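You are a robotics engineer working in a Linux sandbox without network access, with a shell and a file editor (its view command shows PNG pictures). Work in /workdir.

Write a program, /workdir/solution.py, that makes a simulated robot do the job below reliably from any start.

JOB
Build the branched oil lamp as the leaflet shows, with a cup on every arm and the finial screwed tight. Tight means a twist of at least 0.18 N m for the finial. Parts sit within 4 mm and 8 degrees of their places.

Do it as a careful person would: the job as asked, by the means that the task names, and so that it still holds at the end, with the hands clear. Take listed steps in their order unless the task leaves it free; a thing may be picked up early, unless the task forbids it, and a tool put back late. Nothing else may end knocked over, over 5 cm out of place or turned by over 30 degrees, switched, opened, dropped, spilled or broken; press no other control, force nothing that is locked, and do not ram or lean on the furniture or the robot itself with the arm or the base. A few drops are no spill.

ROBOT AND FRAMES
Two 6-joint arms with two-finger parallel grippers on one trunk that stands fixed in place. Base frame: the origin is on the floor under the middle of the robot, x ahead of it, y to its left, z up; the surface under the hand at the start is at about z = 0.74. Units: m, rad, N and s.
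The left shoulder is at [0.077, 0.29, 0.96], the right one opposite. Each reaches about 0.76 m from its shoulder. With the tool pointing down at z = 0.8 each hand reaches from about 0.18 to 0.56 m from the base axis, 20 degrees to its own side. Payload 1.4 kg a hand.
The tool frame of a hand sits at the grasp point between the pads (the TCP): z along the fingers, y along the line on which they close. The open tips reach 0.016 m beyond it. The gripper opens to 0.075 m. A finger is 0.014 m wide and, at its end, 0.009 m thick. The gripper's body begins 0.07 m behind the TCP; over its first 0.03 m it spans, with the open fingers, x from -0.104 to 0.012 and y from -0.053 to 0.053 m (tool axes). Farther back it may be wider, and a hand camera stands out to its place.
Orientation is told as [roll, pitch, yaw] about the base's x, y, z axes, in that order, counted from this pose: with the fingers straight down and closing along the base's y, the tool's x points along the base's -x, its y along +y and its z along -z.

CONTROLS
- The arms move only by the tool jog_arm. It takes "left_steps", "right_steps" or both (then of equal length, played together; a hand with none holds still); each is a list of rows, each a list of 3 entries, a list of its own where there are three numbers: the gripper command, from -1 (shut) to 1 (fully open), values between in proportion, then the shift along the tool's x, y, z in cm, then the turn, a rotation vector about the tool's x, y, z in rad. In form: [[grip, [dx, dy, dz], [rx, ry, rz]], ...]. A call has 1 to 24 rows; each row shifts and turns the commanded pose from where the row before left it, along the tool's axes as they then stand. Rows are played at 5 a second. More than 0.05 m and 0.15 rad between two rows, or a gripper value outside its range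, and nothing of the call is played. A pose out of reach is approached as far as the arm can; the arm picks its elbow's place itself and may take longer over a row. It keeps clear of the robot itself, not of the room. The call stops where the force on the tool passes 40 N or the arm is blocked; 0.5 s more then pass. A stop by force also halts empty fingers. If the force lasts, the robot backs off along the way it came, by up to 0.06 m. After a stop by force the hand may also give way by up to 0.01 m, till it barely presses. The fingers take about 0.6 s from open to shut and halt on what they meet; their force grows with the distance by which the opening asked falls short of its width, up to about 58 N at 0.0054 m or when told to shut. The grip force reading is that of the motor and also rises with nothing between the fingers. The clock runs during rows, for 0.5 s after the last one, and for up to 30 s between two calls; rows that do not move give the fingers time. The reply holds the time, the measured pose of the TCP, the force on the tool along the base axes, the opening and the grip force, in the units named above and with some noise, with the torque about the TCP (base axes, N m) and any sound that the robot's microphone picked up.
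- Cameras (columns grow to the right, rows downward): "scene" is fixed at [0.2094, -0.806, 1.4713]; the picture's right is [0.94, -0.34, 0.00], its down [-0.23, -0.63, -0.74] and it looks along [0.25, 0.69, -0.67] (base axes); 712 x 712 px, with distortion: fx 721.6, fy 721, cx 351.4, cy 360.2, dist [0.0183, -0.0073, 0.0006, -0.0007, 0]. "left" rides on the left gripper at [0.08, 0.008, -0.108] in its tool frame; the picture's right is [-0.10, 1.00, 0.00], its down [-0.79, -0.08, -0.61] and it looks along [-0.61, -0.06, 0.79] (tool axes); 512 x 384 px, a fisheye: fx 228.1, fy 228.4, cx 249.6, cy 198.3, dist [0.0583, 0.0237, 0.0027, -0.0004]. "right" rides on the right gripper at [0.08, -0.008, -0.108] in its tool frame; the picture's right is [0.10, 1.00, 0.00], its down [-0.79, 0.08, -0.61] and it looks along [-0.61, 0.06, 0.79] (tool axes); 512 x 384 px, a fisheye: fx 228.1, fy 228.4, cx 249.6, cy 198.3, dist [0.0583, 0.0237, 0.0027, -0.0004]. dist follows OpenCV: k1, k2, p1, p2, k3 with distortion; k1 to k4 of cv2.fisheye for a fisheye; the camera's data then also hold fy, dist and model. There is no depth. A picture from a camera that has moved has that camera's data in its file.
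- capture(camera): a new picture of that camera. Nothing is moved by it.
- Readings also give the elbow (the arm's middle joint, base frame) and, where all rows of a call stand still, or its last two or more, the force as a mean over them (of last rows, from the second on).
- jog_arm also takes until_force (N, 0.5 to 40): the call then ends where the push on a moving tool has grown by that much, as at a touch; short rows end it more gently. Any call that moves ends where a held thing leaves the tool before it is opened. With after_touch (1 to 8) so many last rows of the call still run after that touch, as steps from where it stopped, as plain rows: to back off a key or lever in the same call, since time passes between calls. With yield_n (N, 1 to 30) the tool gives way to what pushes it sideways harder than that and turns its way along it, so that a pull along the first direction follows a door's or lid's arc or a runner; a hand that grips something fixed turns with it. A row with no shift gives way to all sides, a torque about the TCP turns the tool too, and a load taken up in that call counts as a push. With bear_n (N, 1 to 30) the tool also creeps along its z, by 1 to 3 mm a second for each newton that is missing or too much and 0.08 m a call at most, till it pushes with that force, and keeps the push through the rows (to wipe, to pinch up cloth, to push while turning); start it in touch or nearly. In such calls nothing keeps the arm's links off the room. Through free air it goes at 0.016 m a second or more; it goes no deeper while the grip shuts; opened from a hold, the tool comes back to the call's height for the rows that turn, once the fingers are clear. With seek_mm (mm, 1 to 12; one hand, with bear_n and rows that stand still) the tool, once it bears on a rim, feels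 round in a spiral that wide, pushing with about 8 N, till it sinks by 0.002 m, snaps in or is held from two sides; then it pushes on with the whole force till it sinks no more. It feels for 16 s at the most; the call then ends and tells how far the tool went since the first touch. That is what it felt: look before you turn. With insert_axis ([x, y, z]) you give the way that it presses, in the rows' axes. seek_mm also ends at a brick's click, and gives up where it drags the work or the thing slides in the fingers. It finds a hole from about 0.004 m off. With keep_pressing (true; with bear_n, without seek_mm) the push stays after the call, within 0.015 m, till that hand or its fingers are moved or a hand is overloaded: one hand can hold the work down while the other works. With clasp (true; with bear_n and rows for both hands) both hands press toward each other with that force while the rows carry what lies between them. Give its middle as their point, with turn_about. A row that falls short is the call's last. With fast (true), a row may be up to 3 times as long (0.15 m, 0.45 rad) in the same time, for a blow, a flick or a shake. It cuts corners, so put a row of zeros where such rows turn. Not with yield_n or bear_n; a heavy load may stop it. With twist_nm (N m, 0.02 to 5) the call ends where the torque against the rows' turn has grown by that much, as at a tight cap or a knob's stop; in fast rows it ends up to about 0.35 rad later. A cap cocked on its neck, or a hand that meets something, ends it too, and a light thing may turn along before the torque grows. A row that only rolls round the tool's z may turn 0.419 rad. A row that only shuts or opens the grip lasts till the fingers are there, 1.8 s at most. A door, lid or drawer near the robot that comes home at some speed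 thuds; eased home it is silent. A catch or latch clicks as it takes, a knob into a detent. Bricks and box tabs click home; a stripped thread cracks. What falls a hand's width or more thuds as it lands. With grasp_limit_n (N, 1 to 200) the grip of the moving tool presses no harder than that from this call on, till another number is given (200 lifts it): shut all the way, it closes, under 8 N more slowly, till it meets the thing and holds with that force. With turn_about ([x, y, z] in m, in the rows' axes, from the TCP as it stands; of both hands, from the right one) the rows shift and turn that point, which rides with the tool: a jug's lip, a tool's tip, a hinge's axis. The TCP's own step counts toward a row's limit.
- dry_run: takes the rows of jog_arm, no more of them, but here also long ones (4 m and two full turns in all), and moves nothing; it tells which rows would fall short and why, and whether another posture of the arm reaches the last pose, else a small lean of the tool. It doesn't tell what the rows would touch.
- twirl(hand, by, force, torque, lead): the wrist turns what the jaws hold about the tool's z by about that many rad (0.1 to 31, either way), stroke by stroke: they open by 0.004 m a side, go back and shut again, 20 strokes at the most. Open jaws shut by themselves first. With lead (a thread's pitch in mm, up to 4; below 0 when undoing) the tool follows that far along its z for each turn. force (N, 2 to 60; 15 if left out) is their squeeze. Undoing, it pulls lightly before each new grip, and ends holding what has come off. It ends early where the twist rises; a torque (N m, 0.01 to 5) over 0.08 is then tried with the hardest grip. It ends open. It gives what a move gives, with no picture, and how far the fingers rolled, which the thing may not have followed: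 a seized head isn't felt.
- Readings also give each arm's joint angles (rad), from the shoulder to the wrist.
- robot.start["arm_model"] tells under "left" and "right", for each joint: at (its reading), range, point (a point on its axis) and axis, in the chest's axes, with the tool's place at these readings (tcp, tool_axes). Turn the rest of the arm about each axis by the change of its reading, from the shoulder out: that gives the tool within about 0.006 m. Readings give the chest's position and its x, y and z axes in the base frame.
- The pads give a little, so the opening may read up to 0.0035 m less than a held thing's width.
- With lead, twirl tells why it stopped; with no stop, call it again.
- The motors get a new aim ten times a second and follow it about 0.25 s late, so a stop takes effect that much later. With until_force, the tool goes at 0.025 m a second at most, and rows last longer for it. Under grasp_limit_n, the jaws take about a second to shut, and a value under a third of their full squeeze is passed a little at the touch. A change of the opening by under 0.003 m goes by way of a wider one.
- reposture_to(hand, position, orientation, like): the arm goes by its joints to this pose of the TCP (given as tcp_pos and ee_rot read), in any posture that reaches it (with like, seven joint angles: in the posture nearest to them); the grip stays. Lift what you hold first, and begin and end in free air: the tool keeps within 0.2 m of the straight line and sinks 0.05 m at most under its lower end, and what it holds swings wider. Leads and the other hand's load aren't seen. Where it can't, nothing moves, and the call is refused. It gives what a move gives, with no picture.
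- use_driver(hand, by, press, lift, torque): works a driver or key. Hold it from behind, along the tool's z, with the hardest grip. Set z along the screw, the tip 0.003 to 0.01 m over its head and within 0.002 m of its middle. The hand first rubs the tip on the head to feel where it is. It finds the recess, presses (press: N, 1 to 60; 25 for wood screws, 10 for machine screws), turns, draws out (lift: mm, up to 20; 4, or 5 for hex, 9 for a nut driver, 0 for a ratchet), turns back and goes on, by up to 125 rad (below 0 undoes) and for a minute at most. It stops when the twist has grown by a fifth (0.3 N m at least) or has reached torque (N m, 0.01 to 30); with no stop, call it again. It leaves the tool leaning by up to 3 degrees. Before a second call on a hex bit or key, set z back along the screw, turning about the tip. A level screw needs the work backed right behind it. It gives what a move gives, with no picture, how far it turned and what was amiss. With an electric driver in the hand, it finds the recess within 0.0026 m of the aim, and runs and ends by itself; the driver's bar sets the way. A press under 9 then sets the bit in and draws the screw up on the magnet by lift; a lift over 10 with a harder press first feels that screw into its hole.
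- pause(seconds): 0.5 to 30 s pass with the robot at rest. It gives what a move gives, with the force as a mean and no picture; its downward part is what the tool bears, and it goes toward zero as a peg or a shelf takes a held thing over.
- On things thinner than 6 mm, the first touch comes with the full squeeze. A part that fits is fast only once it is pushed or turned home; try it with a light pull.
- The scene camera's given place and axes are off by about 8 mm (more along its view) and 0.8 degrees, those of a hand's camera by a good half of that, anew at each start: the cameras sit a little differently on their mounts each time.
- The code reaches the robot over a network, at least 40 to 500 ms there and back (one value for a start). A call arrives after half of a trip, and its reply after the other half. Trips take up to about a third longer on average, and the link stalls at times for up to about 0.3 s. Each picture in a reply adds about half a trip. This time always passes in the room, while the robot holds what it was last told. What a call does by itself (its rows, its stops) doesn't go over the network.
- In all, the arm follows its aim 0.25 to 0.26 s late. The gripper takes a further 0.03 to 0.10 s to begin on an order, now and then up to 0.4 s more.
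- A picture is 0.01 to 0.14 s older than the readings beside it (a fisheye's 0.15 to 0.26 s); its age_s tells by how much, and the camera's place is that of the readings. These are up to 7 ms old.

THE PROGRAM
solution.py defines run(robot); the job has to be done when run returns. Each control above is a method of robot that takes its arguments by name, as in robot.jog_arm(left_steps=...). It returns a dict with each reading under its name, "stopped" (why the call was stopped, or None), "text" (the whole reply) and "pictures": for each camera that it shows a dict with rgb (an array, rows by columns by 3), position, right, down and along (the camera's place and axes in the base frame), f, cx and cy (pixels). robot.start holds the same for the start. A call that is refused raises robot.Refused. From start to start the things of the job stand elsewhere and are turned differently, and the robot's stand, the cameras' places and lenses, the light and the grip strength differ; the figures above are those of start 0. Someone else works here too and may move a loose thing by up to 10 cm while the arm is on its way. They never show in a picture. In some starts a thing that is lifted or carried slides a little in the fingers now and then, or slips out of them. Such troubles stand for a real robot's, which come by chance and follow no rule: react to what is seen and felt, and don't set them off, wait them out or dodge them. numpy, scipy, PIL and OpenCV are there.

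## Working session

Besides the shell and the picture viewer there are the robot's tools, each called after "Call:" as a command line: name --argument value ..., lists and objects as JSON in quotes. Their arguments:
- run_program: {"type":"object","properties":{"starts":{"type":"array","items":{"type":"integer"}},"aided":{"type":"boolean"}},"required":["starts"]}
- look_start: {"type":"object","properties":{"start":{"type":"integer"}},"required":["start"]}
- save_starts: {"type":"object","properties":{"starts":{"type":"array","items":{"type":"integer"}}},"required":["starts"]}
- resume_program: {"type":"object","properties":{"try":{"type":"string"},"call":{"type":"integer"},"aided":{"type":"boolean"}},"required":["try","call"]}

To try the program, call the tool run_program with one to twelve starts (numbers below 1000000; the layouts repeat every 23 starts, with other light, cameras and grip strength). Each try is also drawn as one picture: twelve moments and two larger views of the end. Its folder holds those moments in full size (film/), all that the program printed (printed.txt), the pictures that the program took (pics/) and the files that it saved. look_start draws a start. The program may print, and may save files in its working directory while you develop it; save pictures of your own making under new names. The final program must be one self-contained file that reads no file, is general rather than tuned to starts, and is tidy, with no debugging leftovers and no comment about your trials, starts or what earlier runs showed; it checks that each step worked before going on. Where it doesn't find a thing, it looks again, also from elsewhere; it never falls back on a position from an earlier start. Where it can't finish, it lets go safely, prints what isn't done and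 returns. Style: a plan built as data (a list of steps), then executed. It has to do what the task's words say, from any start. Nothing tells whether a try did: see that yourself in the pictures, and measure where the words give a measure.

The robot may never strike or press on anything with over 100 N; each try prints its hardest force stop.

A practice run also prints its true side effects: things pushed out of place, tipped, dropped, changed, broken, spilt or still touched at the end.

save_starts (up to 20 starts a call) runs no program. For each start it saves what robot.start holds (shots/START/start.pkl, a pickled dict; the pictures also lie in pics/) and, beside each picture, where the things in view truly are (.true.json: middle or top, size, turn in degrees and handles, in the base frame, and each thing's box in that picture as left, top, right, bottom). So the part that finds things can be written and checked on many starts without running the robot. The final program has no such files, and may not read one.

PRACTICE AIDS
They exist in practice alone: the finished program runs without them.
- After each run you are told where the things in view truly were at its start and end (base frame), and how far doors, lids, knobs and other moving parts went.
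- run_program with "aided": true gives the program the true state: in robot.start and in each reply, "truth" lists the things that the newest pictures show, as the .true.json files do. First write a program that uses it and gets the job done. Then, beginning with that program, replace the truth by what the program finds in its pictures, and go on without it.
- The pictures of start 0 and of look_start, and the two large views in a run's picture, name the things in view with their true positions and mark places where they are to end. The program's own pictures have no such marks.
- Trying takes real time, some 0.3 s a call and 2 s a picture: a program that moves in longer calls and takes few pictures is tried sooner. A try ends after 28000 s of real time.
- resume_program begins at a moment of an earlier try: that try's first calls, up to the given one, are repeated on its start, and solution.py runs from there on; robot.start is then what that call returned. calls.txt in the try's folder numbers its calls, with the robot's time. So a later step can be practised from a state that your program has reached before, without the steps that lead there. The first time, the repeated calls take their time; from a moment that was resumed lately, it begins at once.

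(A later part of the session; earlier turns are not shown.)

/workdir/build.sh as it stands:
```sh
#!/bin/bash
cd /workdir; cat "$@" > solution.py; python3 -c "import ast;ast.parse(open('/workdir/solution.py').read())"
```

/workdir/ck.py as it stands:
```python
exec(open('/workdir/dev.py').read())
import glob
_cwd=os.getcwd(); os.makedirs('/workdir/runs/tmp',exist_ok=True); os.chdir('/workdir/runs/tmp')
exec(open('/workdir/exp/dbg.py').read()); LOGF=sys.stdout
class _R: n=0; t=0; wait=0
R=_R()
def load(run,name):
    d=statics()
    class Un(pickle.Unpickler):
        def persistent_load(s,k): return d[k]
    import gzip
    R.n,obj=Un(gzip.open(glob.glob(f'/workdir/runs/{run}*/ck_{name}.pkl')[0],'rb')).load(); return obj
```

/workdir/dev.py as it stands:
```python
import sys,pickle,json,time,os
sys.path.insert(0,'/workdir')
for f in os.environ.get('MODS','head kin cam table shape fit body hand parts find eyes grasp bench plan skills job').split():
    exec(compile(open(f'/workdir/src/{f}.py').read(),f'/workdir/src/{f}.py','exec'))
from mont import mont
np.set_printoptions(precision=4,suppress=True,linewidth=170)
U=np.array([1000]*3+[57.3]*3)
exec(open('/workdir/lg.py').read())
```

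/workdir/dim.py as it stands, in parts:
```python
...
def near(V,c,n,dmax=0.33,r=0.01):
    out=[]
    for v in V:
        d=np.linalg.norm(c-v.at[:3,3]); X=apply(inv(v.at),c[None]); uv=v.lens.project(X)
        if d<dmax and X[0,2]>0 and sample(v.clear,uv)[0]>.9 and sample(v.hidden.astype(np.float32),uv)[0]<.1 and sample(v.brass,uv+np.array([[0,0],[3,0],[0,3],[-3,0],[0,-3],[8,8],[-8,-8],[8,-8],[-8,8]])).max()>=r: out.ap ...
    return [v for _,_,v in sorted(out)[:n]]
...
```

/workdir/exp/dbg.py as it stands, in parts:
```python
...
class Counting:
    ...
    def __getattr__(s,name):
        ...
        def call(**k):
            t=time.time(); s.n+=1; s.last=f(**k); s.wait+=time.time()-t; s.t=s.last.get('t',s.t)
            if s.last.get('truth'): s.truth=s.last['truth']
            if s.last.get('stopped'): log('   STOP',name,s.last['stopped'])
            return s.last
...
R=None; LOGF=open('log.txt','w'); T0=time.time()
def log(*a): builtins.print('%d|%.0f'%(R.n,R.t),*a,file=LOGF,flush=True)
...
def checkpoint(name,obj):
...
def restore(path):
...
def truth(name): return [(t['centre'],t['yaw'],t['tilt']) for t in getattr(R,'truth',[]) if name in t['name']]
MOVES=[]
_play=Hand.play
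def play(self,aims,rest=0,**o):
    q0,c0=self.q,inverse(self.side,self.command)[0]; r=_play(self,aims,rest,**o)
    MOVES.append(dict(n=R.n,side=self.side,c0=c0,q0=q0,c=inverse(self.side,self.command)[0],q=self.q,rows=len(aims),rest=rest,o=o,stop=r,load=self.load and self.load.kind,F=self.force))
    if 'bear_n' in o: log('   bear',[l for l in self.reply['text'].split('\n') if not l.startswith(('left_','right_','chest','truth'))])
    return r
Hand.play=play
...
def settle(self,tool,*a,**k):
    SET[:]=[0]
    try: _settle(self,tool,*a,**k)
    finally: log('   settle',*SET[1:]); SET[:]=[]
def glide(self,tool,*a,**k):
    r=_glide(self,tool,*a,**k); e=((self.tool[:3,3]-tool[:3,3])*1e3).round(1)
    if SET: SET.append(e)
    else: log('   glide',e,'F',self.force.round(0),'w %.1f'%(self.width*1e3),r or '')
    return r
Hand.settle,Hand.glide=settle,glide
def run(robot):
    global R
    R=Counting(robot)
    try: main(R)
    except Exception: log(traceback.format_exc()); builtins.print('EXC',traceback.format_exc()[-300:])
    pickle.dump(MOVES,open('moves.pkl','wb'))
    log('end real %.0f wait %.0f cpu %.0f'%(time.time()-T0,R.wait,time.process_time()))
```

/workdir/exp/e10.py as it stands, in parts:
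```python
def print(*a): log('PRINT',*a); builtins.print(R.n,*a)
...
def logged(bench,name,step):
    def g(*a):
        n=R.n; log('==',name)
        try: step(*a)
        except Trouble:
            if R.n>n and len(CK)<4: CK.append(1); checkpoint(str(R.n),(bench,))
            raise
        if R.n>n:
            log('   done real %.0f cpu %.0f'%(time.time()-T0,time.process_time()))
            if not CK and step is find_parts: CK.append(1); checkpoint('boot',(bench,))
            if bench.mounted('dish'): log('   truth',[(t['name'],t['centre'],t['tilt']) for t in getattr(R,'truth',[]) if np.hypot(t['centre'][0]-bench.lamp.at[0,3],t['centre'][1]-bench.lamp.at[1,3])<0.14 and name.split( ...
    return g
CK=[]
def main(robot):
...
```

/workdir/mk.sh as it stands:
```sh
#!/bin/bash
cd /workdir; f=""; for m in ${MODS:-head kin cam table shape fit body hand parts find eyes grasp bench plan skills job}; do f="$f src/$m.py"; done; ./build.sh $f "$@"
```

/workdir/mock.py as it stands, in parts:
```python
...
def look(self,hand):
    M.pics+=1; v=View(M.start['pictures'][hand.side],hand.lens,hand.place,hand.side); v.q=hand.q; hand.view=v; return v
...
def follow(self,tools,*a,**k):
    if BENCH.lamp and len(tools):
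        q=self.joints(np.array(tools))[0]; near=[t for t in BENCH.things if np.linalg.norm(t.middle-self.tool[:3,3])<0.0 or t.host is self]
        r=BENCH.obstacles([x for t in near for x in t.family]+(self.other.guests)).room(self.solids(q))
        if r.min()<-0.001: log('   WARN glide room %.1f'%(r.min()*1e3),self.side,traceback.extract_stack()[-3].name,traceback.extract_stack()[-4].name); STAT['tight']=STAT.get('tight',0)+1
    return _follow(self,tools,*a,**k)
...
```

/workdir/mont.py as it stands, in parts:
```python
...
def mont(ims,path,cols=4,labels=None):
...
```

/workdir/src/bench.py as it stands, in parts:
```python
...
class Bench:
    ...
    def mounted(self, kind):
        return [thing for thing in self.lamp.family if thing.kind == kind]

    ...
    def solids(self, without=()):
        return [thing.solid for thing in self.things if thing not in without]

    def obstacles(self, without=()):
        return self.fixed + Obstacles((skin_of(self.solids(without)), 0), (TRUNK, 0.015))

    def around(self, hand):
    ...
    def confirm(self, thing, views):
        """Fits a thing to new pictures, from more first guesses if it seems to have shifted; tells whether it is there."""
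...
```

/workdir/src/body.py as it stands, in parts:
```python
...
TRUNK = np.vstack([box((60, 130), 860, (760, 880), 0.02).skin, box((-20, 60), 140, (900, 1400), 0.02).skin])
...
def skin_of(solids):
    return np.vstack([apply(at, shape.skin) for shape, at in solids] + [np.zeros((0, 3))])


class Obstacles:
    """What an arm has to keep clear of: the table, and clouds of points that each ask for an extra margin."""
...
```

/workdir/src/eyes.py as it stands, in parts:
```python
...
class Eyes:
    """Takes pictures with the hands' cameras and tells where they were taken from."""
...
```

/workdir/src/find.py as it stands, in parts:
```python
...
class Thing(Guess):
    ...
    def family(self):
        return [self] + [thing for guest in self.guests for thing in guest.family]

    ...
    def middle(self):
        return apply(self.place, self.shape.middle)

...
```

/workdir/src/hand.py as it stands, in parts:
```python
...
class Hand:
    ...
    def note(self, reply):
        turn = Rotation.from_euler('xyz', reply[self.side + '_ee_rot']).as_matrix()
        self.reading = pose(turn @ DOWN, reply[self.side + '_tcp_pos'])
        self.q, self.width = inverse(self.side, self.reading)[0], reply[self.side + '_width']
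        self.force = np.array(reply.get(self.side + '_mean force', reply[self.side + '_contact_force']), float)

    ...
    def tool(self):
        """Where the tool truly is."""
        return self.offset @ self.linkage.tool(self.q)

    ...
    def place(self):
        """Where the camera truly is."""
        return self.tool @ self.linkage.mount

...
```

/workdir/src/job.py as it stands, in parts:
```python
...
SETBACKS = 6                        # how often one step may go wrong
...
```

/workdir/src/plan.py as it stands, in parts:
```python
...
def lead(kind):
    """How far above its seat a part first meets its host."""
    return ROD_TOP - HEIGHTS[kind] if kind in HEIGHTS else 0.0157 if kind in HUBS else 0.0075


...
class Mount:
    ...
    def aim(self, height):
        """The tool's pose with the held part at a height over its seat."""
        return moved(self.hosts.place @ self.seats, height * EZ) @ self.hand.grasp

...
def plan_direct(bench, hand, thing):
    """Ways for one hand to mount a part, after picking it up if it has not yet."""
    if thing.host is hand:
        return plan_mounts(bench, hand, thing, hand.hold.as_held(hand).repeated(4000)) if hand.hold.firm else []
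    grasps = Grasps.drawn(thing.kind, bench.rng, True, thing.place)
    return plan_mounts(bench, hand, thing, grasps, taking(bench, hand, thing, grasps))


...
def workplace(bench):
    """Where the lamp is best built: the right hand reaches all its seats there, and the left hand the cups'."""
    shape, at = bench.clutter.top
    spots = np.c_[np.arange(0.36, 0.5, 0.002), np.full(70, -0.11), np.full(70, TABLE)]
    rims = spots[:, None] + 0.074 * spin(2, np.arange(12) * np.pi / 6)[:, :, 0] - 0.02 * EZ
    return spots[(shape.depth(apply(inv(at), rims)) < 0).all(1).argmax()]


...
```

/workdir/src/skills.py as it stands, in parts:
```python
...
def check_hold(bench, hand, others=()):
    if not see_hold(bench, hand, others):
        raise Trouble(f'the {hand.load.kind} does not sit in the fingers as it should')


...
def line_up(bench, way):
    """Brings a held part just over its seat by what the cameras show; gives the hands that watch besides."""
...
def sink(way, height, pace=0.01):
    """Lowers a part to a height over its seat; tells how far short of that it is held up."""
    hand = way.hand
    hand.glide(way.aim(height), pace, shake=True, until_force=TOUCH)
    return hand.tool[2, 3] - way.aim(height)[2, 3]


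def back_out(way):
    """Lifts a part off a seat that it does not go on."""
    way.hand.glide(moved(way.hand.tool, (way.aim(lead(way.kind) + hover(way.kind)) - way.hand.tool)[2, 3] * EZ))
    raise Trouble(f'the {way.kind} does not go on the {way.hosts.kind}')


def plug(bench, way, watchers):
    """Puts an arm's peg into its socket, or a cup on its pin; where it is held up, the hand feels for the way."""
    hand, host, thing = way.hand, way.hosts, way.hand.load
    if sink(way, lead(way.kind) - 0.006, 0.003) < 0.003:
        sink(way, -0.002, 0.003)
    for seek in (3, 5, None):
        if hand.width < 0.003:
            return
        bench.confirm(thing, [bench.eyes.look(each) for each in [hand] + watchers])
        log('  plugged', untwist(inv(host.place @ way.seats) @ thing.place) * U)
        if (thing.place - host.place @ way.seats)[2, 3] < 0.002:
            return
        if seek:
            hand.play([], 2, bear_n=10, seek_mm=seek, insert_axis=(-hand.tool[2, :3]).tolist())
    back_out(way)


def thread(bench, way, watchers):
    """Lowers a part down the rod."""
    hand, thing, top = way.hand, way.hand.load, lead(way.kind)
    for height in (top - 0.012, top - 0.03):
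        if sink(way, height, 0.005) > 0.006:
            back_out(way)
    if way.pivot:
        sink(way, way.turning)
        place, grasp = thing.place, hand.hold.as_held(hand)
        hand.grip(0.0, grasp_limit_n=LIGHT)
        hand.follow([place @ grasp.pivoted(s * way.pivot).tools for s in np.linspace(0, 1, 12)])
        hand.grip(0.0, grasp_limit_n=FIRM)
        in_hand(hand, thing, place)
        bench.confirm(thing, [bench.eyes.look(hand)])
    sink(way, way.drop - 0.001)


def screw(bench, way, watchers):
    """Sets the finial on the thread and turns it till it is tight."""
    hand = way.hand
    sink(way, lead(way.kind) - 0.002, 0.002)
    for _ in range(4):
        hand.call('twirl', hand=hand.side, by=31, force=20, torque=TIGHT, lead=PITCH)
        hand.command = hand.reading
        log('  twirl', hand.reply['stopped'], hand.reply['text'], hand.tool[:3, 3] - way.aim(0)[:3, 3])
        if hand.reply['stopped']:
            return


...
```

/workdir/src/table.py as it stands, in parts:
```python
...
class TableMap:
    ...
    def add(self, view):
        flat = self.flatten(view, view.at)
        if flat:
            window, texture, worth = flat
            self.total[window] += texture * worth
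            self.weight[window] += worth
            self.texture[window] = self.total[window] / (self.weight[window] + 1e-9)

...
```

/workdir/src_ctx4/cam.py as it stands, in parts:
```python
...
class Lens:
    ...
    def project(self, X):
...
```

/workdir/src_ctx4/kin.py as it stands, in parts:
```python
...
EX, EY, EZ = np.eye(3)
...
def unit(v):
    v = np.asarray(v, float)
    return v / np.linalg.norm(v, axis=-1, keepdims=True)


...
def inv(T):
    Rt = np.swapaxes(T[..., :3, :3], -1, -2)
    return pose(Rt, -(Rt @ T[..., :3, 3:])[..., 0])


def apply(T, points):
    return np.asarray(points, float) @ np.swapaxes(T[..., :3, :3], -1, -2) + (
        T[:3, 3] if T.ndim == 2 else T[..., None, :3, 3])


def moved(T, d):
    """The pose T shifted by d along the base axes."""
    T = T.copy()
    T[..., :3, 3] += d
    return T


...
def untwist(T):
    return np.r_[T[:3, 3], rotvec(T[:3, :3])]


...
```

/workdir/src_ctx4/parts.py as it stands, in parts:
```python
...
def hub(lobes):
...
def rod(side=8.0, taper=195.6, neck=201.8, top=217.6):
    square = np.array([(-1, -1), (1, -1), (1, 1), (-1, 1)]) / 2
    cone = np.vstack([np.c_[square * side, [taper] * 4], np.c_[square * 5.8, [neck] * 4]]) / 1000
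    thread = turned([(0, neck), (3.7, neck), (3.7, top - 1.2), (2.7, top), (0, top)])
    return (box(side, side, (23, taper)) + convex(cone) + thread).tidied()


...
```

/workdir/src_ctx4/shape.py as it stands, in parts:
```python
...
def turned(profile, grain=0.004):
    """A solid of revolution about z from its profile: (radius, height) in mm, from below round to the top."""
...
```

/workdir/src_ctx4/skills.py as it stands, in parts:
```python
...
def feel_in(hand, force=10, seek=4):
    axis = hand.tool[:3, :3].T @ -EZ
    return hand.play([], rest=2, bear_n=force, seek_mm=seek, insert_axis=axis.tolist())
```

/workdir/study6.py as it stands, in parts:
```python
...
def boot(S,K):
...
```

```bash
cd /workdir && ls runs/017_start27/pics | wc -l; grep -c capture runs/017_start27/calls.txt; ls runs/017_start26/pics | grep png | tr '\n' ' '; df -h . | tail -1; cat > t20.py <<'E'
exec(open('/workdir/ck.py').read())
import re
TR={'26':"foot .358 -.085;cross hub .485 -.563;cup .536 -.017;cup .383 .072;cup .655 -.086;cup .473 .062;tall baluster .347 -.424;straight hub .617 -.458;cup .654 .329",
'27':"cross hub .734 -.363;cup .543 .159;cup .63 .196;cup .337 .143;cup .487 .239;cup .364 .055;tall baluster .442 -.415;straight hub .389 -.316;short baluster .343 -.388"}
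for n,ck in (('26','158'),('27','173')):
    b,=load('017_start'+n,ck); A,B=[],[]
    for e in TR[n].split(';'):
        *k,x,y=e.split(); k=' '.join(k); p=np.array([float(x),float(y)])
        t=min([t for t in b.things if t.kind==k],key=lambda t:np.linalg.norm(t.middle[:2]-p))
        if k!='foot' and not t.host: A.append(t.middle[:2]); B.append(p)
    M=cv2.estimateAffinePartial2D(np.array(A),np.array(B),method=cv2.LMEDS)[0]
    print(n,(np.c_[A,np.ones(len(A))]@M.T-B).T*1e3,'scale',np.hypot(*M[0,:2]))
    for t in b.lamp.family: print(t.kind,M@np.r_[t.place[:2,3],1]*1e3,untwist(t.at)*U)
    print('top',M@np.r_[apply(b.lamp.family[1].place,0.218*EZ)[:2],1]*1e3,'work',workplace(b))
    for h in b.hands: print(h.side,untwist(inv(h.linkage.tool(h.q))@h.tool)*U, (h.linkage.numbers/h.linkage.DOUBT).round(1))
E
python3 t20.py
```

```text
604
299
000_left.png 000_right.png 000_scene.png 006_left.png 010_left.png 013_left.png 017_left.png 021_left.png 024_left.png 027_left.png 030_left.png 034_left.png 037_left.png 040_left.png 042_left.png 048_right.png 052_right.png 055_right.png 059_right.png 063_right.png 065_right.png 069_right.png 071_right.png 075_right.png 077_right.png 080_right.png 082_right.png 089_right.png 092_right.png 105_right.png 108_right.png 111_right.png 115_right.png 118_right.png 122_right.png 126_right.png 128_right.png 136_right.png 140_right.png 145_right.png 148_right.png 153_right.png 156_right.png 158_right.png 166_right.png 172_right.png 176_right.png 179_right.png 185_right.png 189_right.png 192_right.png 196_right.png 199_right.png 204_right.png 209_right.png 213_right.png 215_right.png 219_right.png 222_right.png 226_right.png 230_right.png 232_right.png 238_right.png 243_right.png 246_right.png 248_right.png 253_right.png 256_right.png 259_right.png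 263_right.png 268_right.png 273_right.png 279_right.png /dev/vda        252G  3.5G   78G   5% /
26 [[ 0.02 -0.4   0.29 -0.08  0.41 -0.42  0.18]
 [-0.65  0.04 -0.28  0.16  0.01  0.37  0.35]] scale 0.9998125111183552
foot [358.6  -83.43] [355.08 -94.65 740.16  -0.06  -0.04 -85.99]
rod [358.29 -83.47] [ 0.01 -0.31 -0.    0.    0.06  0.02]
dish [358.03 -83.23] [ -0.27  -0.24  24.52   0.01   0.53 -92.37]
short baluster [358.29 -83.28] [ -0.19   0.01  46.     1.32  -1.61 -71.07]
top [358.32 -83.46] work [ 0.36 -0.11  0.74]
left [0. 0. 0. 0. 0. 0.] [ 2.8 -0.3 -0.9 -1.6 -1.  -1.4 -3.8  0.4 -0.1  0.3  0.  -1.1  0.1  1.4 -0.8  0.8  0.3  0.8  0.   0.7 -0.2  2.7  0.6  0.   0.  -0.  -0.   2.   3.3  0. ]
right [-0.64  1.1  -1.02  0.31  0.1   0.05] [-2.1  0.1  1.3  1.4  1.   0.4  3.8 -0.4 -1.4  0.8 -0.9 -1.   0.   0.4 -1.  -0.5  0.1  0.3  0.   1.5  0.7  3.4  0.8 -0.  -0.   0.   0.   2.1  2.9  0. ]
27 [[-1.79 -0.04  0.41  0.66 -0.66  0.27  0.25  0.28  0.62]
 [ 0.06  0.09  0.28  0.31  0.97 -0.62  0.32 -0.79 -0.61]] scale 1.000264104924528
foot [ 345.87 -108.6 ] [ 347.4  -109.22  740.14    0.03    0.01 -128.31]
rod [ 345.9  -108.69] [ 0.05  0.08 -0.01  0.03  0.05 -0.02]
top [ 345.6  -108.86] work [ 0.36 -0.11  0.74]
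left [0. 0. 0. 0. 0. 0.] [ 0.8  0.2 -1.8 -0.7 -0.5 -0.5 -1.7  1.1 -1.8  0.1 -0.4 -0.4 -0.7  0.  -0.5 -0.9 -0.2  0.4  0.   1.1 -0.1  2.3  0.5 -0.   0.   0.  -0.   1.9  1.1  0. ]
right [ 0.03  0.21 -0.89  0.05  0.02  0.25] [-2.2  0.   1.1  0.1 -1.8  1.7  1.7 -1.  -1.4  0.1 -0.9 -1.  -0.4  0.8  1.9  0.2 -0.7  0.3 -0.   1.2  0.8  3.6  0.7  0.  -0.  -0.   0.   2.1  2.4  0. ]
```

```bash
cd /workdir && cat >> ck.py <<'E'
def draw(view,things,c,half=0.04,px=500,hide=False):
    c=apply(inv(view.at),c); z=unit(c); y=unit(EY-z*(z@EY)); x=np.cross(y,z)
    u,w=np.meshgrid(*[np.linspace(-half,half,px)]*2)
    im=cv2.remap(view.rgb,view.lens.project(c+u[...,None]*x+w[...,None]*y).astype(np.float32),None,cv2.INTER_CUBIC)
    for (shape,at),col in zip(things,[(0,255,0),(0,255,255),(255,0,255),(255,255,255)]*9):
        T=inv(view.at)@at; eye=inv(T)[:3,3]; e=shape.edges
        facing=np.einsum('nki,ni->nk',e[:,2:],unit(eye-e[:,0])); k=(facing[:,0]*facing[:,1]<0)|(shape.sharp&(facing.min(1)>0.2))
        d=apply(T,e[k,0]); d=d*(np.linalg.norm(c)/(d@z))[:,None]
        for a,b in ((np.c_[d@x,d@y]+half)*(px-1)/2/half).round().astype(int):
            if 0<=a<px-1 and 0<=b<px-1: im[b:b+2,a:a+2]=col
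    return im
E
cat > t20.py <<'E'
exec(open('/workdir/ck.py').read()); os.chdir('/workdir')
ims=[]
for ck in ('158','164','189'):
    b,=load('017_start26',ck); h=b.hands[1]; v=h.view; hub=h.load; rod=b.lamp.family[1]
    ims.append(draw(v,[(hub.shape,v.at@hub.at),rod.solid],apply(rod.place,0.218*EZ),0.03))
    print(untwist(inv(rod.place)@v.at@hub.at)*U, v.at[:3,3], np.sqrt(np.diag(np.linalg.inv(v.information)))*U,len(v.marks[0]))
mont(ims,'v/m.png',3)
E
python3 t20.py
```

```text
[  0.06   0.37 222.74  -0.19   0.47  -0.24] [ 0.34 -0.06  1.12] [0.58 0.73 0.38 0.09 0.08 0.05] 165
[ -0.34  -0.29 222.87  -0.21   0.4    0.28] [ 0.34 -0.06  1.12] [0.59 0.75 0.38 0.1  0.08 0.05] 174
[ -0.63   0.25 222.72  -0.08   0.92  -0.11] [ 0.34 -0.06  1.12] [0.6  0.72 0.41 0.09 0.08 0.05] 162
```

View /workdir/v/m.png

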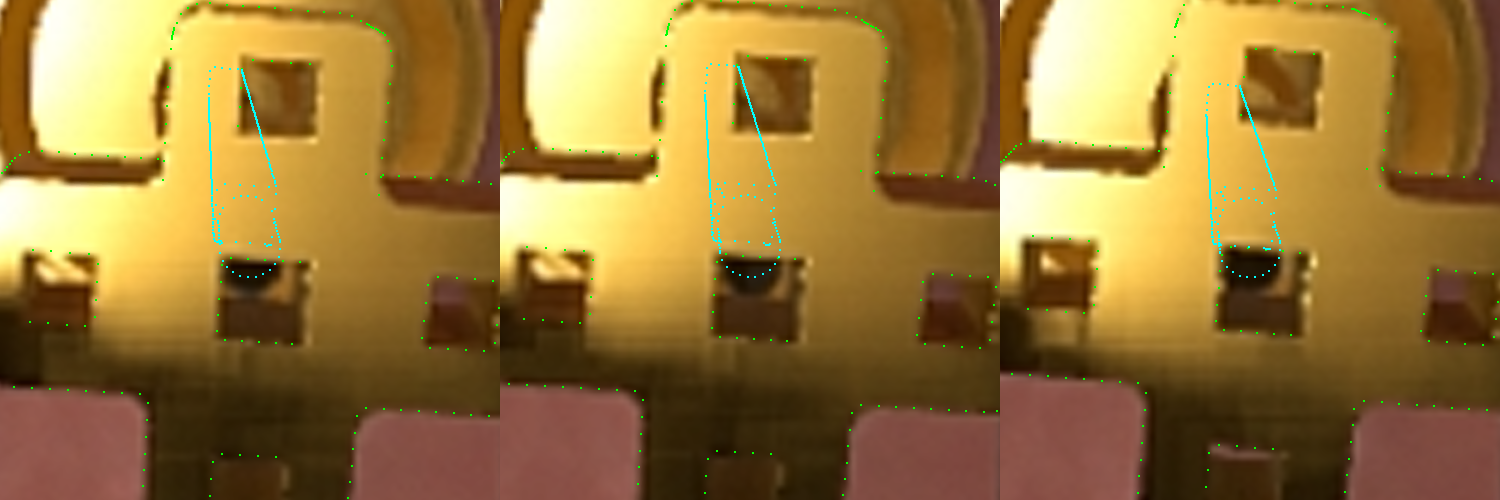

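```bash
cd /workdir && cat > exp/e11.py <<'E'
def main(robot):
    bench,=restore('/workdir/runs/017_start26/ck_158.pkl')
    h=bench.hands[1]
    for x in bench.hands: x.robot=R; x.note(R.start); x.command=x.reading
    thing=h.load; way=min(plan_direct(bench,h,thing),key=lambda p:p[0])[1]; top=lead(way.kind)
    line_up(bench,way)
    for mode in ('seek','spiral'):
      for dx,dy in ((0,0),(2,0),(-2,0),(0,2),(0,-2),(0,-4),(3,-2),(-3,-2)):
        d=np.array([dx,dy,0])/1e3
        h.settle(moved(way.aim(top+0.003),d),0.001); t=R.t
        if mode=='seek': h.play([],2,bear_n=8,seek_mm=5,insert_axis=(-h.tool[2,:3]).tolist())
        else:
            a=np.arange(40)*0.8; r=np.interp(np.arange(40),[0,3,28,34,39],[0,0.001,0.005,0.005,0])
            h.follow([moved(way.aim(top-0.006*min(1,(k+1)/4)),d+r[k]*np.array([np.cos(a[k]),np.sin(a[k]),0])) for k in range(40)])
        log('RES',mode,dx,dy,(h.tool-way.aim(top))[:3,3]*1e3,'dt %.0f'%(R.t-t),h.force)
        h.glide(moved(h.tool,(way.aim(top+0.012)-h.tool)[2,3]*EZ),0.01)
        bench.confirm(thing,[bench.eyes.look(h)])
E
./mk.sh exp/dbg.py exp/e11.py
```

```text
(no output)
```

Call:
resume_program --try "017_start26" --call 158 --aided true

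```text
start 26: the program ran to its end; ended at 419 s after 2 calls; force stops 0; side effects: none; picture: runs/018_start26/film.png
truly, at the start (base frame, m): lamp foot middle [0.395, -0.114, 0.849], turned 152.0 degrees; drip dish middle [0.586, -0.287, 0.751], turned 76.0 degrees; short baluster middle [0.583, -0.167, 0.755], turned 65.0 degrees; cross hub middle [0.485, -0.563, 0.749], turned 38.0 degrees; long lamp arm middle [0.349, 0.231, 0.747], turned 101.0 degrees; oil cup middle [0.536, -0.017, 0.754], turned -11.0 degrees; long lamp arm middle [0.418, 0.295, 0.769], turned 96.0 degrees; oil cup middle [0.383, 0.072, 0.754], turned 163.0 degrees; long lamp arm middle [0.628, 0.147, 0.747], turned 64.0 degrees; oil cup middle [0.655, -0.086, 0.754], turned 14.0 degrees; long lamp arm middle [0.659, 0.008, 0.748], turned 55.0 degrees; oil cup middle [0.473, 0.062, 0.754], turned -150.0 degrees; tall baluster middle [0.347, -0.424, 0.77], turned -124.0 degrees; straight hub middle [0.617, -0.458, 0.749], turned 96.0 degrees; short lamp arm middle [0.353, 0.414, 0.747], turned -115.0 degrees; oil cup middle [0.654, 0.329, 0.754], turned 111.0 degrees
truly, at the end (base frame, m): lamp foot middle [0.355, -0.083, 0.849], turned -167.0 degrees; drip dish middle [0.355, -0.082, 0.775], turned -168.0 degrees; short baluster middle [0.355, -0.093, 0.961], turned 114.0 degrees; cross hub middle [0.485, -0.563, 0.749], turned 38.0 degrees; long lamp arm middle [0.349, 0.231, 0.747], turned 101.0 degrees; oil cup middle [0.536, -0.017, 0.754], turned -11.0 degrees; long lamp arm middle [0.418, 0.295, 0.769], turned 96.0 degrees; oil cup middle [0.383, 0.072, 0.754], turned 163.0 degrees; long lamp arm middle [0.628, 0.147, 0.747], turned 64.0 degrees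; oil cup middle [0.655, -0.086, 0.754], turned 14.0 degrees; long lamp arm middle [0.659, 0.008, 0.748], turned 55.0 degrees; oil cup middle [0.473, 0.062, 0.754], turned -150.0 degrees; tall baluster middle [0.347, -0.424, 0.77], turned -124.0 degrees; straight hub middle [0.617, -0.458, 0.749], turned 96.0 degrees; short lamp arm middle [0.353, 0.414, 0.747], turned -115.0 degrees; oil cup middle [0.654, 0.329, 0.754], turned 111.0 degrees
EXC File "solution.py", line 2255, in check_hold
    if not see_hold(bench, hand, others):
           ~~~~~~~~^^^^^^^^^^^^^^^^^^^^^
  File "solution.py", line 2249, in see_hold
    raise Trouble(f'the {thing.kind} slipped out of the fingers')
<run_path>.Trouble: the cross hub slipped out of the fingers
```

```bash
cd /workdir
python3 - <<'E'
p='src/bench.py'; s=open(p).read()
s=s.replace('''        return self.fixed + Obstacles((skin_of(self.solids(without)), 0), (TRUNK, 0.015))
''','''        obstacles = self.fixed + Obstacles((skin_of(self.solids(without)), 0), (TRUNK, 0.015))
        if self.lamp and self.lamp not in self.things:
            obstacles += Obstacles((skin_of([thing.solid for thing in self.lamp.family]), 0), (apply(self.lamp.at, ASTRAY), 0))
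        return obstacles
''')
s=s.replace('''SPOTS = ''','''ASTRAY = turned([(0, 0), (110, 0), (110, 225), (0, 225)], 0.015).skin       # where a lamp that was moved may have its rod
SPOTS = ''')
open(p,'w').write(s)
p='exp/dbg.py'; s=open(p).read()
s=s.replace("def run(robot):",'''VIEWS=[]; _look=Eyes.look
def look(self,hand):
    v=_look(self,hand); model=hand.linkage.tool(hand.q)@hand.linkage.mount
    v.n=R.n; VIEWS.append(dict(n=R.n,side=hand.side,q=hand.q,load=hand.load and hand.load.kind,model=model,at=v.at,info=v.information,loc=v.marks is not None and len(v.marks[0])))
    os.makedirs('views',exist_ok=True); cv2.imwrite(f'views/{R.n:04d}.png',np.dstack([v.rgb[...,::-1],255-v.hidden.astype(np.uint8)]))
    return v
Eyes.look=look
GAUGE=[]
def gauge(bench):
    A,B=[],[]
    for t in R.start['truth'] if 'truth' in R.start else []:
        c=np.array(t['centre']); near=[x for x in bench.things if x.standing and x.kind.split()[-1] in t['name'] and np.linalg.norm(x.middle[:2]-c[:2])<0.035]
        if near: A.append(c[:2]); B.append(near[0].middle[:2])
    if len(A)>3: GAUGE[:]=[cv2.estimateAffinePartial2D(np.array(A),np.array(B),method=cv2.LMEDS)[0]]
def true_off(thing):
    c=[np.r_[GAUGE[0]@np.r_[t['centre'][:2],1],t['centre'][2]] for t in getattr(R,'truth',[]) if GAUGE and thing.kind.split()[-1] in t['name']]
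    return min([((thing.middle-p)*1e3).round(1) for p in c],key=lambda d:np.linalg.norm(d[:2]),default=None)
def run(robot):''')
s=s.replace("    pickle.dump(MOVES,open('moves.pkl','wb'))","    pickle.dump(MOVES,open('moves.pkl','wb')); pickle.dump(VIEWS,open('views.pkl','wb'))")
s=s.replace("if s.last.get('stopped'): log('   STOP',name,s.last['stopped'])","if s.last.get('stopped'): log('   STOP',name,s.last['stopped'][:70])")
s=s.replace("'w %.1f'%(self.width*1e3),r or '')","'w %.1f'%(self.width*1e3))")
s=s.replace("if 'bear_n' in o: log('   bear',[l for l in self.reply['text'].split('\\n') if not l.startswith(('left_','right_','chest','truth'))])","if 'bear_n' in o: log('   bear',said(self.reply))")
s=s.replace("MOVES=[]","def said(r): return [l for l in r['text'].split('\\n') if not l.startswith(('left_','right_','chest','truth','t:'))]\nMOVES=[]")
open(p,'w').write(s)
p='exp/e10.py'; s=open(p).read()
s=s.replace("if not CK and step is find_parts: CK.append(1); checkpoint('boot',(bench,))","if not CK and step is find_parts: CK.append(1); gauge(bench); checkpoint('boot',(bench,))")
a=s.index("            if bench.mounted('dish'): log"); b=s.index("    return g\nCK")
s=s[:a]+"            if bench.lamp: log('   true off',[(t.kind,true_off(t)) for t in bench.lamp.family if t.kind=='foot' or t.kind in name])\n"+s[b:]
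s=s.replace("CK=[]\n","CK=[]; SETBACKS=3\n")
open(p,'w').write(s)
p='src/skills.py'; s=open(p).read()
s=s.replace('''            hand.play([], 2, bear_n=10, seek_mm=seek, insert_axis=(-hand.tool[2, :3]).tolist())
''','''            feel_in(hand, seek)
''')
s=s.replace('''def plug(''','''def feel_in(hand, seek):
    hand.play([], 2, bear_n=8, seek_mm=seek, insert_axis=(-hand.tool[2, :3]).tolist())


def plug(''')
s=s.replace('''    for height in (top - 0.012, top - 0.03):
        if sink(way, height, 0.005) > 0.006:
            back_out(way)
''','''    if sink(way, top - 0.008, 0.004) > 0.004:
        hand.glide(way.aim(top + 0.001))
        feel_in(hand, 5)
    if sink(way, top - 0.03, 0.005) > 0.006:
        back_out(way)
''')
s=s.replace("hand.reply['stopped'], hand.reply['text'],","hand.reply['stopped'], said(hand.reply),")
open(p,'w').write(s)
E
cat > exp/e11.py <<'E'
_line_up=line_up; DONE=set()
def line_up(bench,way):
    r=_line_up(bench,way); h=way.hand; thing=h.load; top=lead(way.kind)
    if way.kind in ('cross hub','long arm','cup') and way.kind not in DONE:
        DONE.add(way.kind)
        for mode in ('seek','spiral'):
            for dx,dy in ((0,0),(2,0),(-2,0),(0,2),(0,-2),(2.5,-2.5)):
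                d=np.array([dx,dy,0])/1e3
                h.settle(moved(way.aim(top+0.003),d),0.001); t=R.t
                if mode=='seek': h.play([],2,bear_n=8,seek_mm=5,insert_axis=(-h.tool[2,:3]).tolist())
                else:
                    a=np.arange(40)*0.8; r_=np.interp(np.arange(40),[0,3,28,34,39],[0,0.001,0.005,0.005,0])
                    h.follow([moved(way.aim(top-0.006*min(1,(k+1)/4)),d+r_[k]*np.array([np.cos(a[k]),np.sin(a[k]),0])) for k in range(40)])
                log('RES',way.kind,mode,dx,dy,(h.tool-way.aim(top))[:3,3]*1e3,'dt %.0f'%(R.t-t),h.force)
                h.glide(moved(h.tool,(way.aim(top+0.012)-h.tool)[2,3]*EZ),0.005)
                check_hold(bench,h)
        r=_line_up(bench,way)
    return r
E
./mk.sh exp/dbg.py exp/e10.py exp/e11.py
```

```text
(no output)
```

Call:
run_program --starts '[26,24]' --aided true

```text
start 26: the program ran to its end; ended at 1013 s after 320 calls; force stops 0; side effects: none; picture: runs/019_start26/film.png
truly, at the start (base frame, m): lamp foot middle [0.395, -0.114, 0.849], turned 152.0 degrees; drip dish middle [0.586, -0.287, 0.751], turned 76.0 degrees; short baluster middle [0.583, -0.167, 0.755], turned 65.0 degrees; cross hub middle [0.485, -0.563, 0.749], turned 38.0 degrees; long lamp arm middle [0.349, 0.231, 0.747], turned 101.0 degrees; oil cup middle [0.536, -0.017, 0.754], turned -11.0 degrees; long lamp arm middle [0.418, 0.295, 0.769], turned 96.0 degrees; oil cup middle [0.383, 0.072, 0.754], turned 163.0 degrees; long lamp arm middle [0.628, 0.147, 0.747], turned 64.0 degrees; oil cup middle [0.655, -0.086, 0.754], turned 14.0 degrees; long lamp arm middle [0.659, 0.008, 0.748], turned 55.0 degrees; oil cup middle [0.473, 0.062, 0.754], turned -150.0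 degrees; tall baluster middle [0.347, -0.424, 0.77], turned -124.0 degrees; straight hub middle [0.617, -0.458, 0.749], turned 96.0 degrees; short lamp arm middle [0.353, 0.414, 0.747], turned -115.0 degrees; oil cup middle [0.654, 0.329, 0.754], turned 111.0 degrees
truly, at the end (base frame, m): lamp foot middle [0.526, -0.206, 0.777], turned -106.0 degrees; drip dish middle [0.478, -0.175, 0.795], turned -96.0 degrees; short baluster middle [0.573, -0.238, 0.758], turned -47.0 degrees; cross hub middle [0.427, -0.296, 0.749], turned 87.0 degrees; long lamp arm middle [0.349, 0.231, 0.747], turned 101.0 degrees; oil cup middle [0.536, -0.017, 0.754], turned -11.0 degrees; long lamp arm middle [0.418, 0.295, 0.769], turned 96.0 degrees; oil cup middle [0.383, 0.072, 0.754], turned 163.0 degrees; long lamp arm middle [0.628, 0.147, 0.747], turned 64.0 degrees; oil cup middle [0.655, -0.086, 0.754], turned 14.0 degrees; long lamp arm middle [0.659, 0.008, 0.748], turned 55.0 degrees; oil cup middle [0.473, 0.062, 0.754], turned -150.0 degrees; tall baluster middle [0.347, -0.424, 0.77], turned -124.0 degrees; straight hub middle [0.617, -0.458, 0.749], turned 96.0 degrees; short lamp arm middle [0.353, 0.414, 0.747], turned -115.0 degrees; oil cup middle [0.654, 0.329, 0.754], turned 111.0 degrees
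238 mount cross hub 1 of 1: the cross hub does not go on the rod
264 mount cross hub 1 of 1: the cross hub does not sit on the rod
308 mount cross hub 1 of 1: the cross hub does not go on the rod
320 undone ['mount cross hub 1 of 1'] 18

start 24: the program ran to its end; ended at 1362 s after 420 calls; force stops 0; side effects: none; picture: runs/019_start24/film.png
truly, at the start (base frame, m): lamp foot middle [0.44, -0.14, 0.849], turned -90.0 degrees; drip dish middle [0.627, -0.325, 0.751], turned -115.0 degrees; short baluster middle [0.643, -0.158, 0.755], turned 70.0 degrees; cross hub middle [0.3, -0.182, 0.749], turned 168.0 degrees; long lamp arm middle [0.321, 0.376, 0.747], turned -8.0 degrees; oil cup middle [0.315, -0.029, 0.754], turned 34.0 degrees; long lamp arm middle [0.445, 0.028, 0.747], turned 88.0 degrees; oil cup middle [0.368, 0.054, 0.754], turned -140.0 degrees; long lamp arm middle [0.626, 0.013, 0.748], turned 88.0 degrees; oil cup middle [0.489, -0.296, 0.754], turned -36.0 degrees; long lamp arm middle [0.413, 0.226, 0.769], turned 88.0 degrees; oil cup middle [0.574, -0.15, 0.754], turned -69.0 degrees; tall baluster middle [0.361, -0.415, 0.77], turned 123.0 degrees; straight hub middle [0.335, -0.362, 0.749], turned -179.0 degrees; short lamp arm middle [0.453, 0.206, 0.77], turned 88.0 degrees; oil cup middle [0.53, 0.009, 0.754], turned 58.0 degrees
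truly, at the end (base frame, m): lamp foot middle [0.459, -0.285, 0.777], turned 174.0 degrees; drip dish middle [0.433, -0.231, 0.797], turned 105.0 degrees; short baluster middle [0.45, -0.267, 0.782], turned -1.0 degrees; cross hub middle [0.304, -0.495, 0.749], turned -38.0 degrees; long lamp arm middle [0.321, 0.376, 0.747], turned -8.0 degrees; oil cup middle [0.448, -0.388, 0.754], turned -17.0 degrees; long lamp arm middle [0.458, 0.407, 0.747], turned 93.0 degrees; oil cup middle [0.368, 0.054, 0.754], turned -140.0 degrees; long lamp arm middle [0.626, 0.013, 0.748], turned 88.0 degrees; oil cup middle [0.54, -0.258, 0.755], turned 89.0 degrees; long lamp arm middle [0.413, 0.226, 0.769], turned 88.0 degrees; oil cup middle [0.574, -0.15, 0.754], turned -69.0 degrees; tall baluster middle [0.361, -0.415, 0.77], turned 123.0 degrees; straight hub middle [0.335, -0.362, 0.749], turned -179.0 degrees; short lamp arm middle [0.453, 0.206, 0.77], turned 88.0 degrees; oil cup middle [0.53, 0.009, 0.754], turned 58.0 degrees
122 place the foot: the foot is not where it was
164 place the foot: the foot has not come to its place
201 mount dish 1 of 1: the rod is not where it was
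364 mount cross hub 1 of 1: the cross hub does not go on the rod
379 mount cross hub 1 of 1: the cross hub does not go on the rod
410 mount cross hub 1 of 1: the cross hub does not go on the rod
420 undone ['mount cross hub 1 of 1'] 18
```

```bash
cd /workdir; cat > lg.sh <<'E'
#!/bin/bash
# lg.sh RUN from to [grep -v pattern]
awk -F'|' -v a=$2 -v b=$3 '$1+0>=a && $1+0<=b' /workdir/runs/$1*/log.txt | grep -v "== \|checkpoint\|done real" | grep -v "${4:-zzzz}" | cut -c1-${W:-210}
E
chmod +x lg.sh; grep -h "RES\|bear" runs/019_start26/log.txt runs/019_start24/log.txt | cut -c1-330 | head -50
```

```text
159|451    bear ["right joints allow a turn about the tool's z of: [0.175, -4.014]", 'the right tool went since the first touch: [-0.0019, 0.0055, -0.0001]']
159|451 RES cross hub seek 0 0 [-1.56  7.31 -4.15] dt 18 [ 0.31 -2.2   8.44]
165|476    STOP jog_arm stopped in row 2 (right hand): it sank and bears again, or is held fro
165|476    bear ["right joints allow a turn about the tool's z of: [0.175, -4.014]", 'the right tool went since the first touch: [0.002, -0.0016, -0.0364]', 'stopped in row 2 (right hand): it sank and bears again, or is held from two sides; the commanded pose is now the measured one']
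165|476 RES cross hub seek 2 0 [  1.39  -1.44 -34.62] dt 11 [0.54 0.96 7.78]
171|508    bear ["right joints allow a turn about the tool's z of: [0.175, -4.014]", 'the right tool went since the first touch: [0.0008, -0.0018, 0.0003]']
171|508 RES cross hub seek -2 0 [-1.12  1.96 -4.38] dt 18 [ 0.09 -2.33  8.24]
177|538    bear ["right joints allow a turn about the tool's z of: [0.175, -4.014]", 'the right tool went since the first touch: [-0.0022, 0.0039, 0.0004]']
177|538 RES cross hub seek 0 2 [-4.67  7.45 -1.17] dt 17 [-1.25 -0.88  9.21]
183|567    STOP jog_arm stopped in row 2 (right hand): it sank and bears again, or is held fro
183|567    bear ["right joints allow a turn about the tool's z of: [0.175, -4.014]", 'the right tool went since the first touch: [0.0012, 0.0077, -0.0143]', 'stopped in row 2 (right hand): it sank and bears again, or is held from two sides; the commanded pose is now the measured one']
183|567 RES cross hub seek 0 -2 [  1.48  -3.25 -13.03] dt 15 [ 1.11 -0.71  7.55]
189|592    bear ["right joints allow a turn about the tool's z of: [0.175, -4.014]", 'the right tool went since the first touch: [0.0001, 0.0, -0.0328]']
189|592 RES cross hub seek 2.5 -2.5 [  2.91  -2.52 -77.77] dt 12 [-0.51 -2.02  2.78]
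196|618 RES cross hub spiral 0 0 [ 0.13  3.2  -2.14] dt 9 [-3.  -0.7 -2.1]
202|636 RES cross hub spiral 2 0 [ 1.29  1.2  -1.83] dt 9 [ 2.7  0.4 -0.3]
208|655 RES cross hub spiral -2 0 [-1.61  2.51 -1.84] dt 9 [-0.8 -0.3 -1.8]
213|670 RES cross hub spiral 0 2 [-1.47  4.66 -2.53] dt 9 [-2.2 -0.1 -1.9]
218|684 RES cross hub spiral 0 -2 [-0.14 -0.17 -2.08] dt 9 [-2.8 -1.2 -3.1]
225|707 RES cross hub spiral 2.5 -2.5 [ 2.39 -0.68 -2.19] dt 9 [-1.3 -0.2 -1.8]
236|745    bear ["right joints allow a turn about the tool's z of: [0.175, -4.014]", 'the right tool went since the first touch: [0.0012, -0.0049, -0.0004]']
250|796    bear ["right joints allow a turn about the tool's z of: [0.349, -3.84]", 'the right tool went since the first touch: [0.0029, -0.005, -0.0003]']
306|976    bear ["right joints allow a turn about the tool's z of: [3.142, -1.047]", 'the right tool went since the first touch: [-0.0006, 0.0001, 0.0001]']
288|853    bear ["right joints allow a turn about the tool's z of: [0.349, -3.84]", 'the right tool went since the first touch: [-0.0018, 0.0036, 0.0003]']
288|853 RES cross hub seek 0 0 [-1.38  4.84 -4.43] dt 18 [ 0.5  -1.33  7.84]
294|888    bear ["right joints allow a turn about the tool's z of: [0.349, -3.84]", 'the right tool went since the first touch: [-0.0005, -0.0057, -0.081]']
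294|888 RES cross hub seek 2 0 [  0.24  -6.42 -83.76] dt 21 [0.27 1.83 6.06]
300|923    bear ["right joints allow a turn about the tool's z of: [0.349, -3.84]", 'the right tool went since the first touch: [-0.0002, 0.0048, 0.0003]']
300|923 RES cross hub seek -2 0 [-3.18  4.52 -4.81] dt 18 [-0.01 -1.61  8.13]
306|954    bear ["right joints allow a turn about the tool's z of: [0.175, -3.84]", 'the right tool went since the first touch: [-0.0004, 0.004, 0.0002]']
306|954 RES cross hub seek 0 2 [ 0.56  5.61 -3.47] dt 17 [-0.69 -0.54  8.59]
312|987    STOP jog_arm stopped in row 2 (right hand): it sank and bears again, or is held fro
312|987    bear ["right joints allow a turn about the tool's z of: [0.175, -4.014]", 'the right tool went since the first touch: [-0.0031, 0.0011, -0.0347]', 'stopped in row 2 (right hand): it sank and bears again, or is held from two sides; the commanded pose is now the measured one']
312|987 RES cross hub seek 0 -2 [ -1.09  -1.42 -35.83] dt 19 [1.22 0.2  8.09]
318|1015    bear ["right joints allow a turn about the tool's z of: [0.349, -3.84]"]
318|1015 RES cross hub seek 2.5 -2.5 [ -0.22  -1.94 -73.42] dt 13 [ 0.38 -0.22 -0.3 ]
325|1042 RES cross hub spiral 0 0 [-0.78 -1.51 -5.99] dt 10 [-1.7 -0.9 -2.3]
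331|1062 RES cross hub spiral 2 0 [ 1.17  1.83 -2.7 ] dt 10 [-8.2 -3.2 -5.8]
337|1081 RES cross hub spiral -2 0 [-2.7   1.98 -2.23] dt 10 [-0.6  0.3 -3.2]
342|1097 RES cross hub spiral 0 2 [ 0.3   3.24 -2.71] dt 10 [-4.8 -1.8 -4.9]
347|1113 RES cross hub spiral 0 -2 [ 0.66 -2.21 -5.07] dt 10 [-0.5 -1.8 -3. ]
352|1129 RES cross hub spiral 2.5 -2.5 [ 1.05 -2.41 -6.45] dt 10 [-0.9 -1.4 -2.4]
362|1168    bear ["right joints allow a turn about the tool's z of: [0.175, -4.014]", 'the right tool went since the first touch: [-0.0021, 0.0042, 0.0005]']
377|1228    bear ["right joints allow a turn about the tool's z of: [0.349, -3.84]", 'the right tool went since the first touch: [-0.0074, 0.009, 0.0007]']
408|1328    bear ["right joints allow a turn about the tool's z of: [0.349, -3.84]", 'the right tool went since the first touch: [-0.0039, 0.0065, -0.001]']
```

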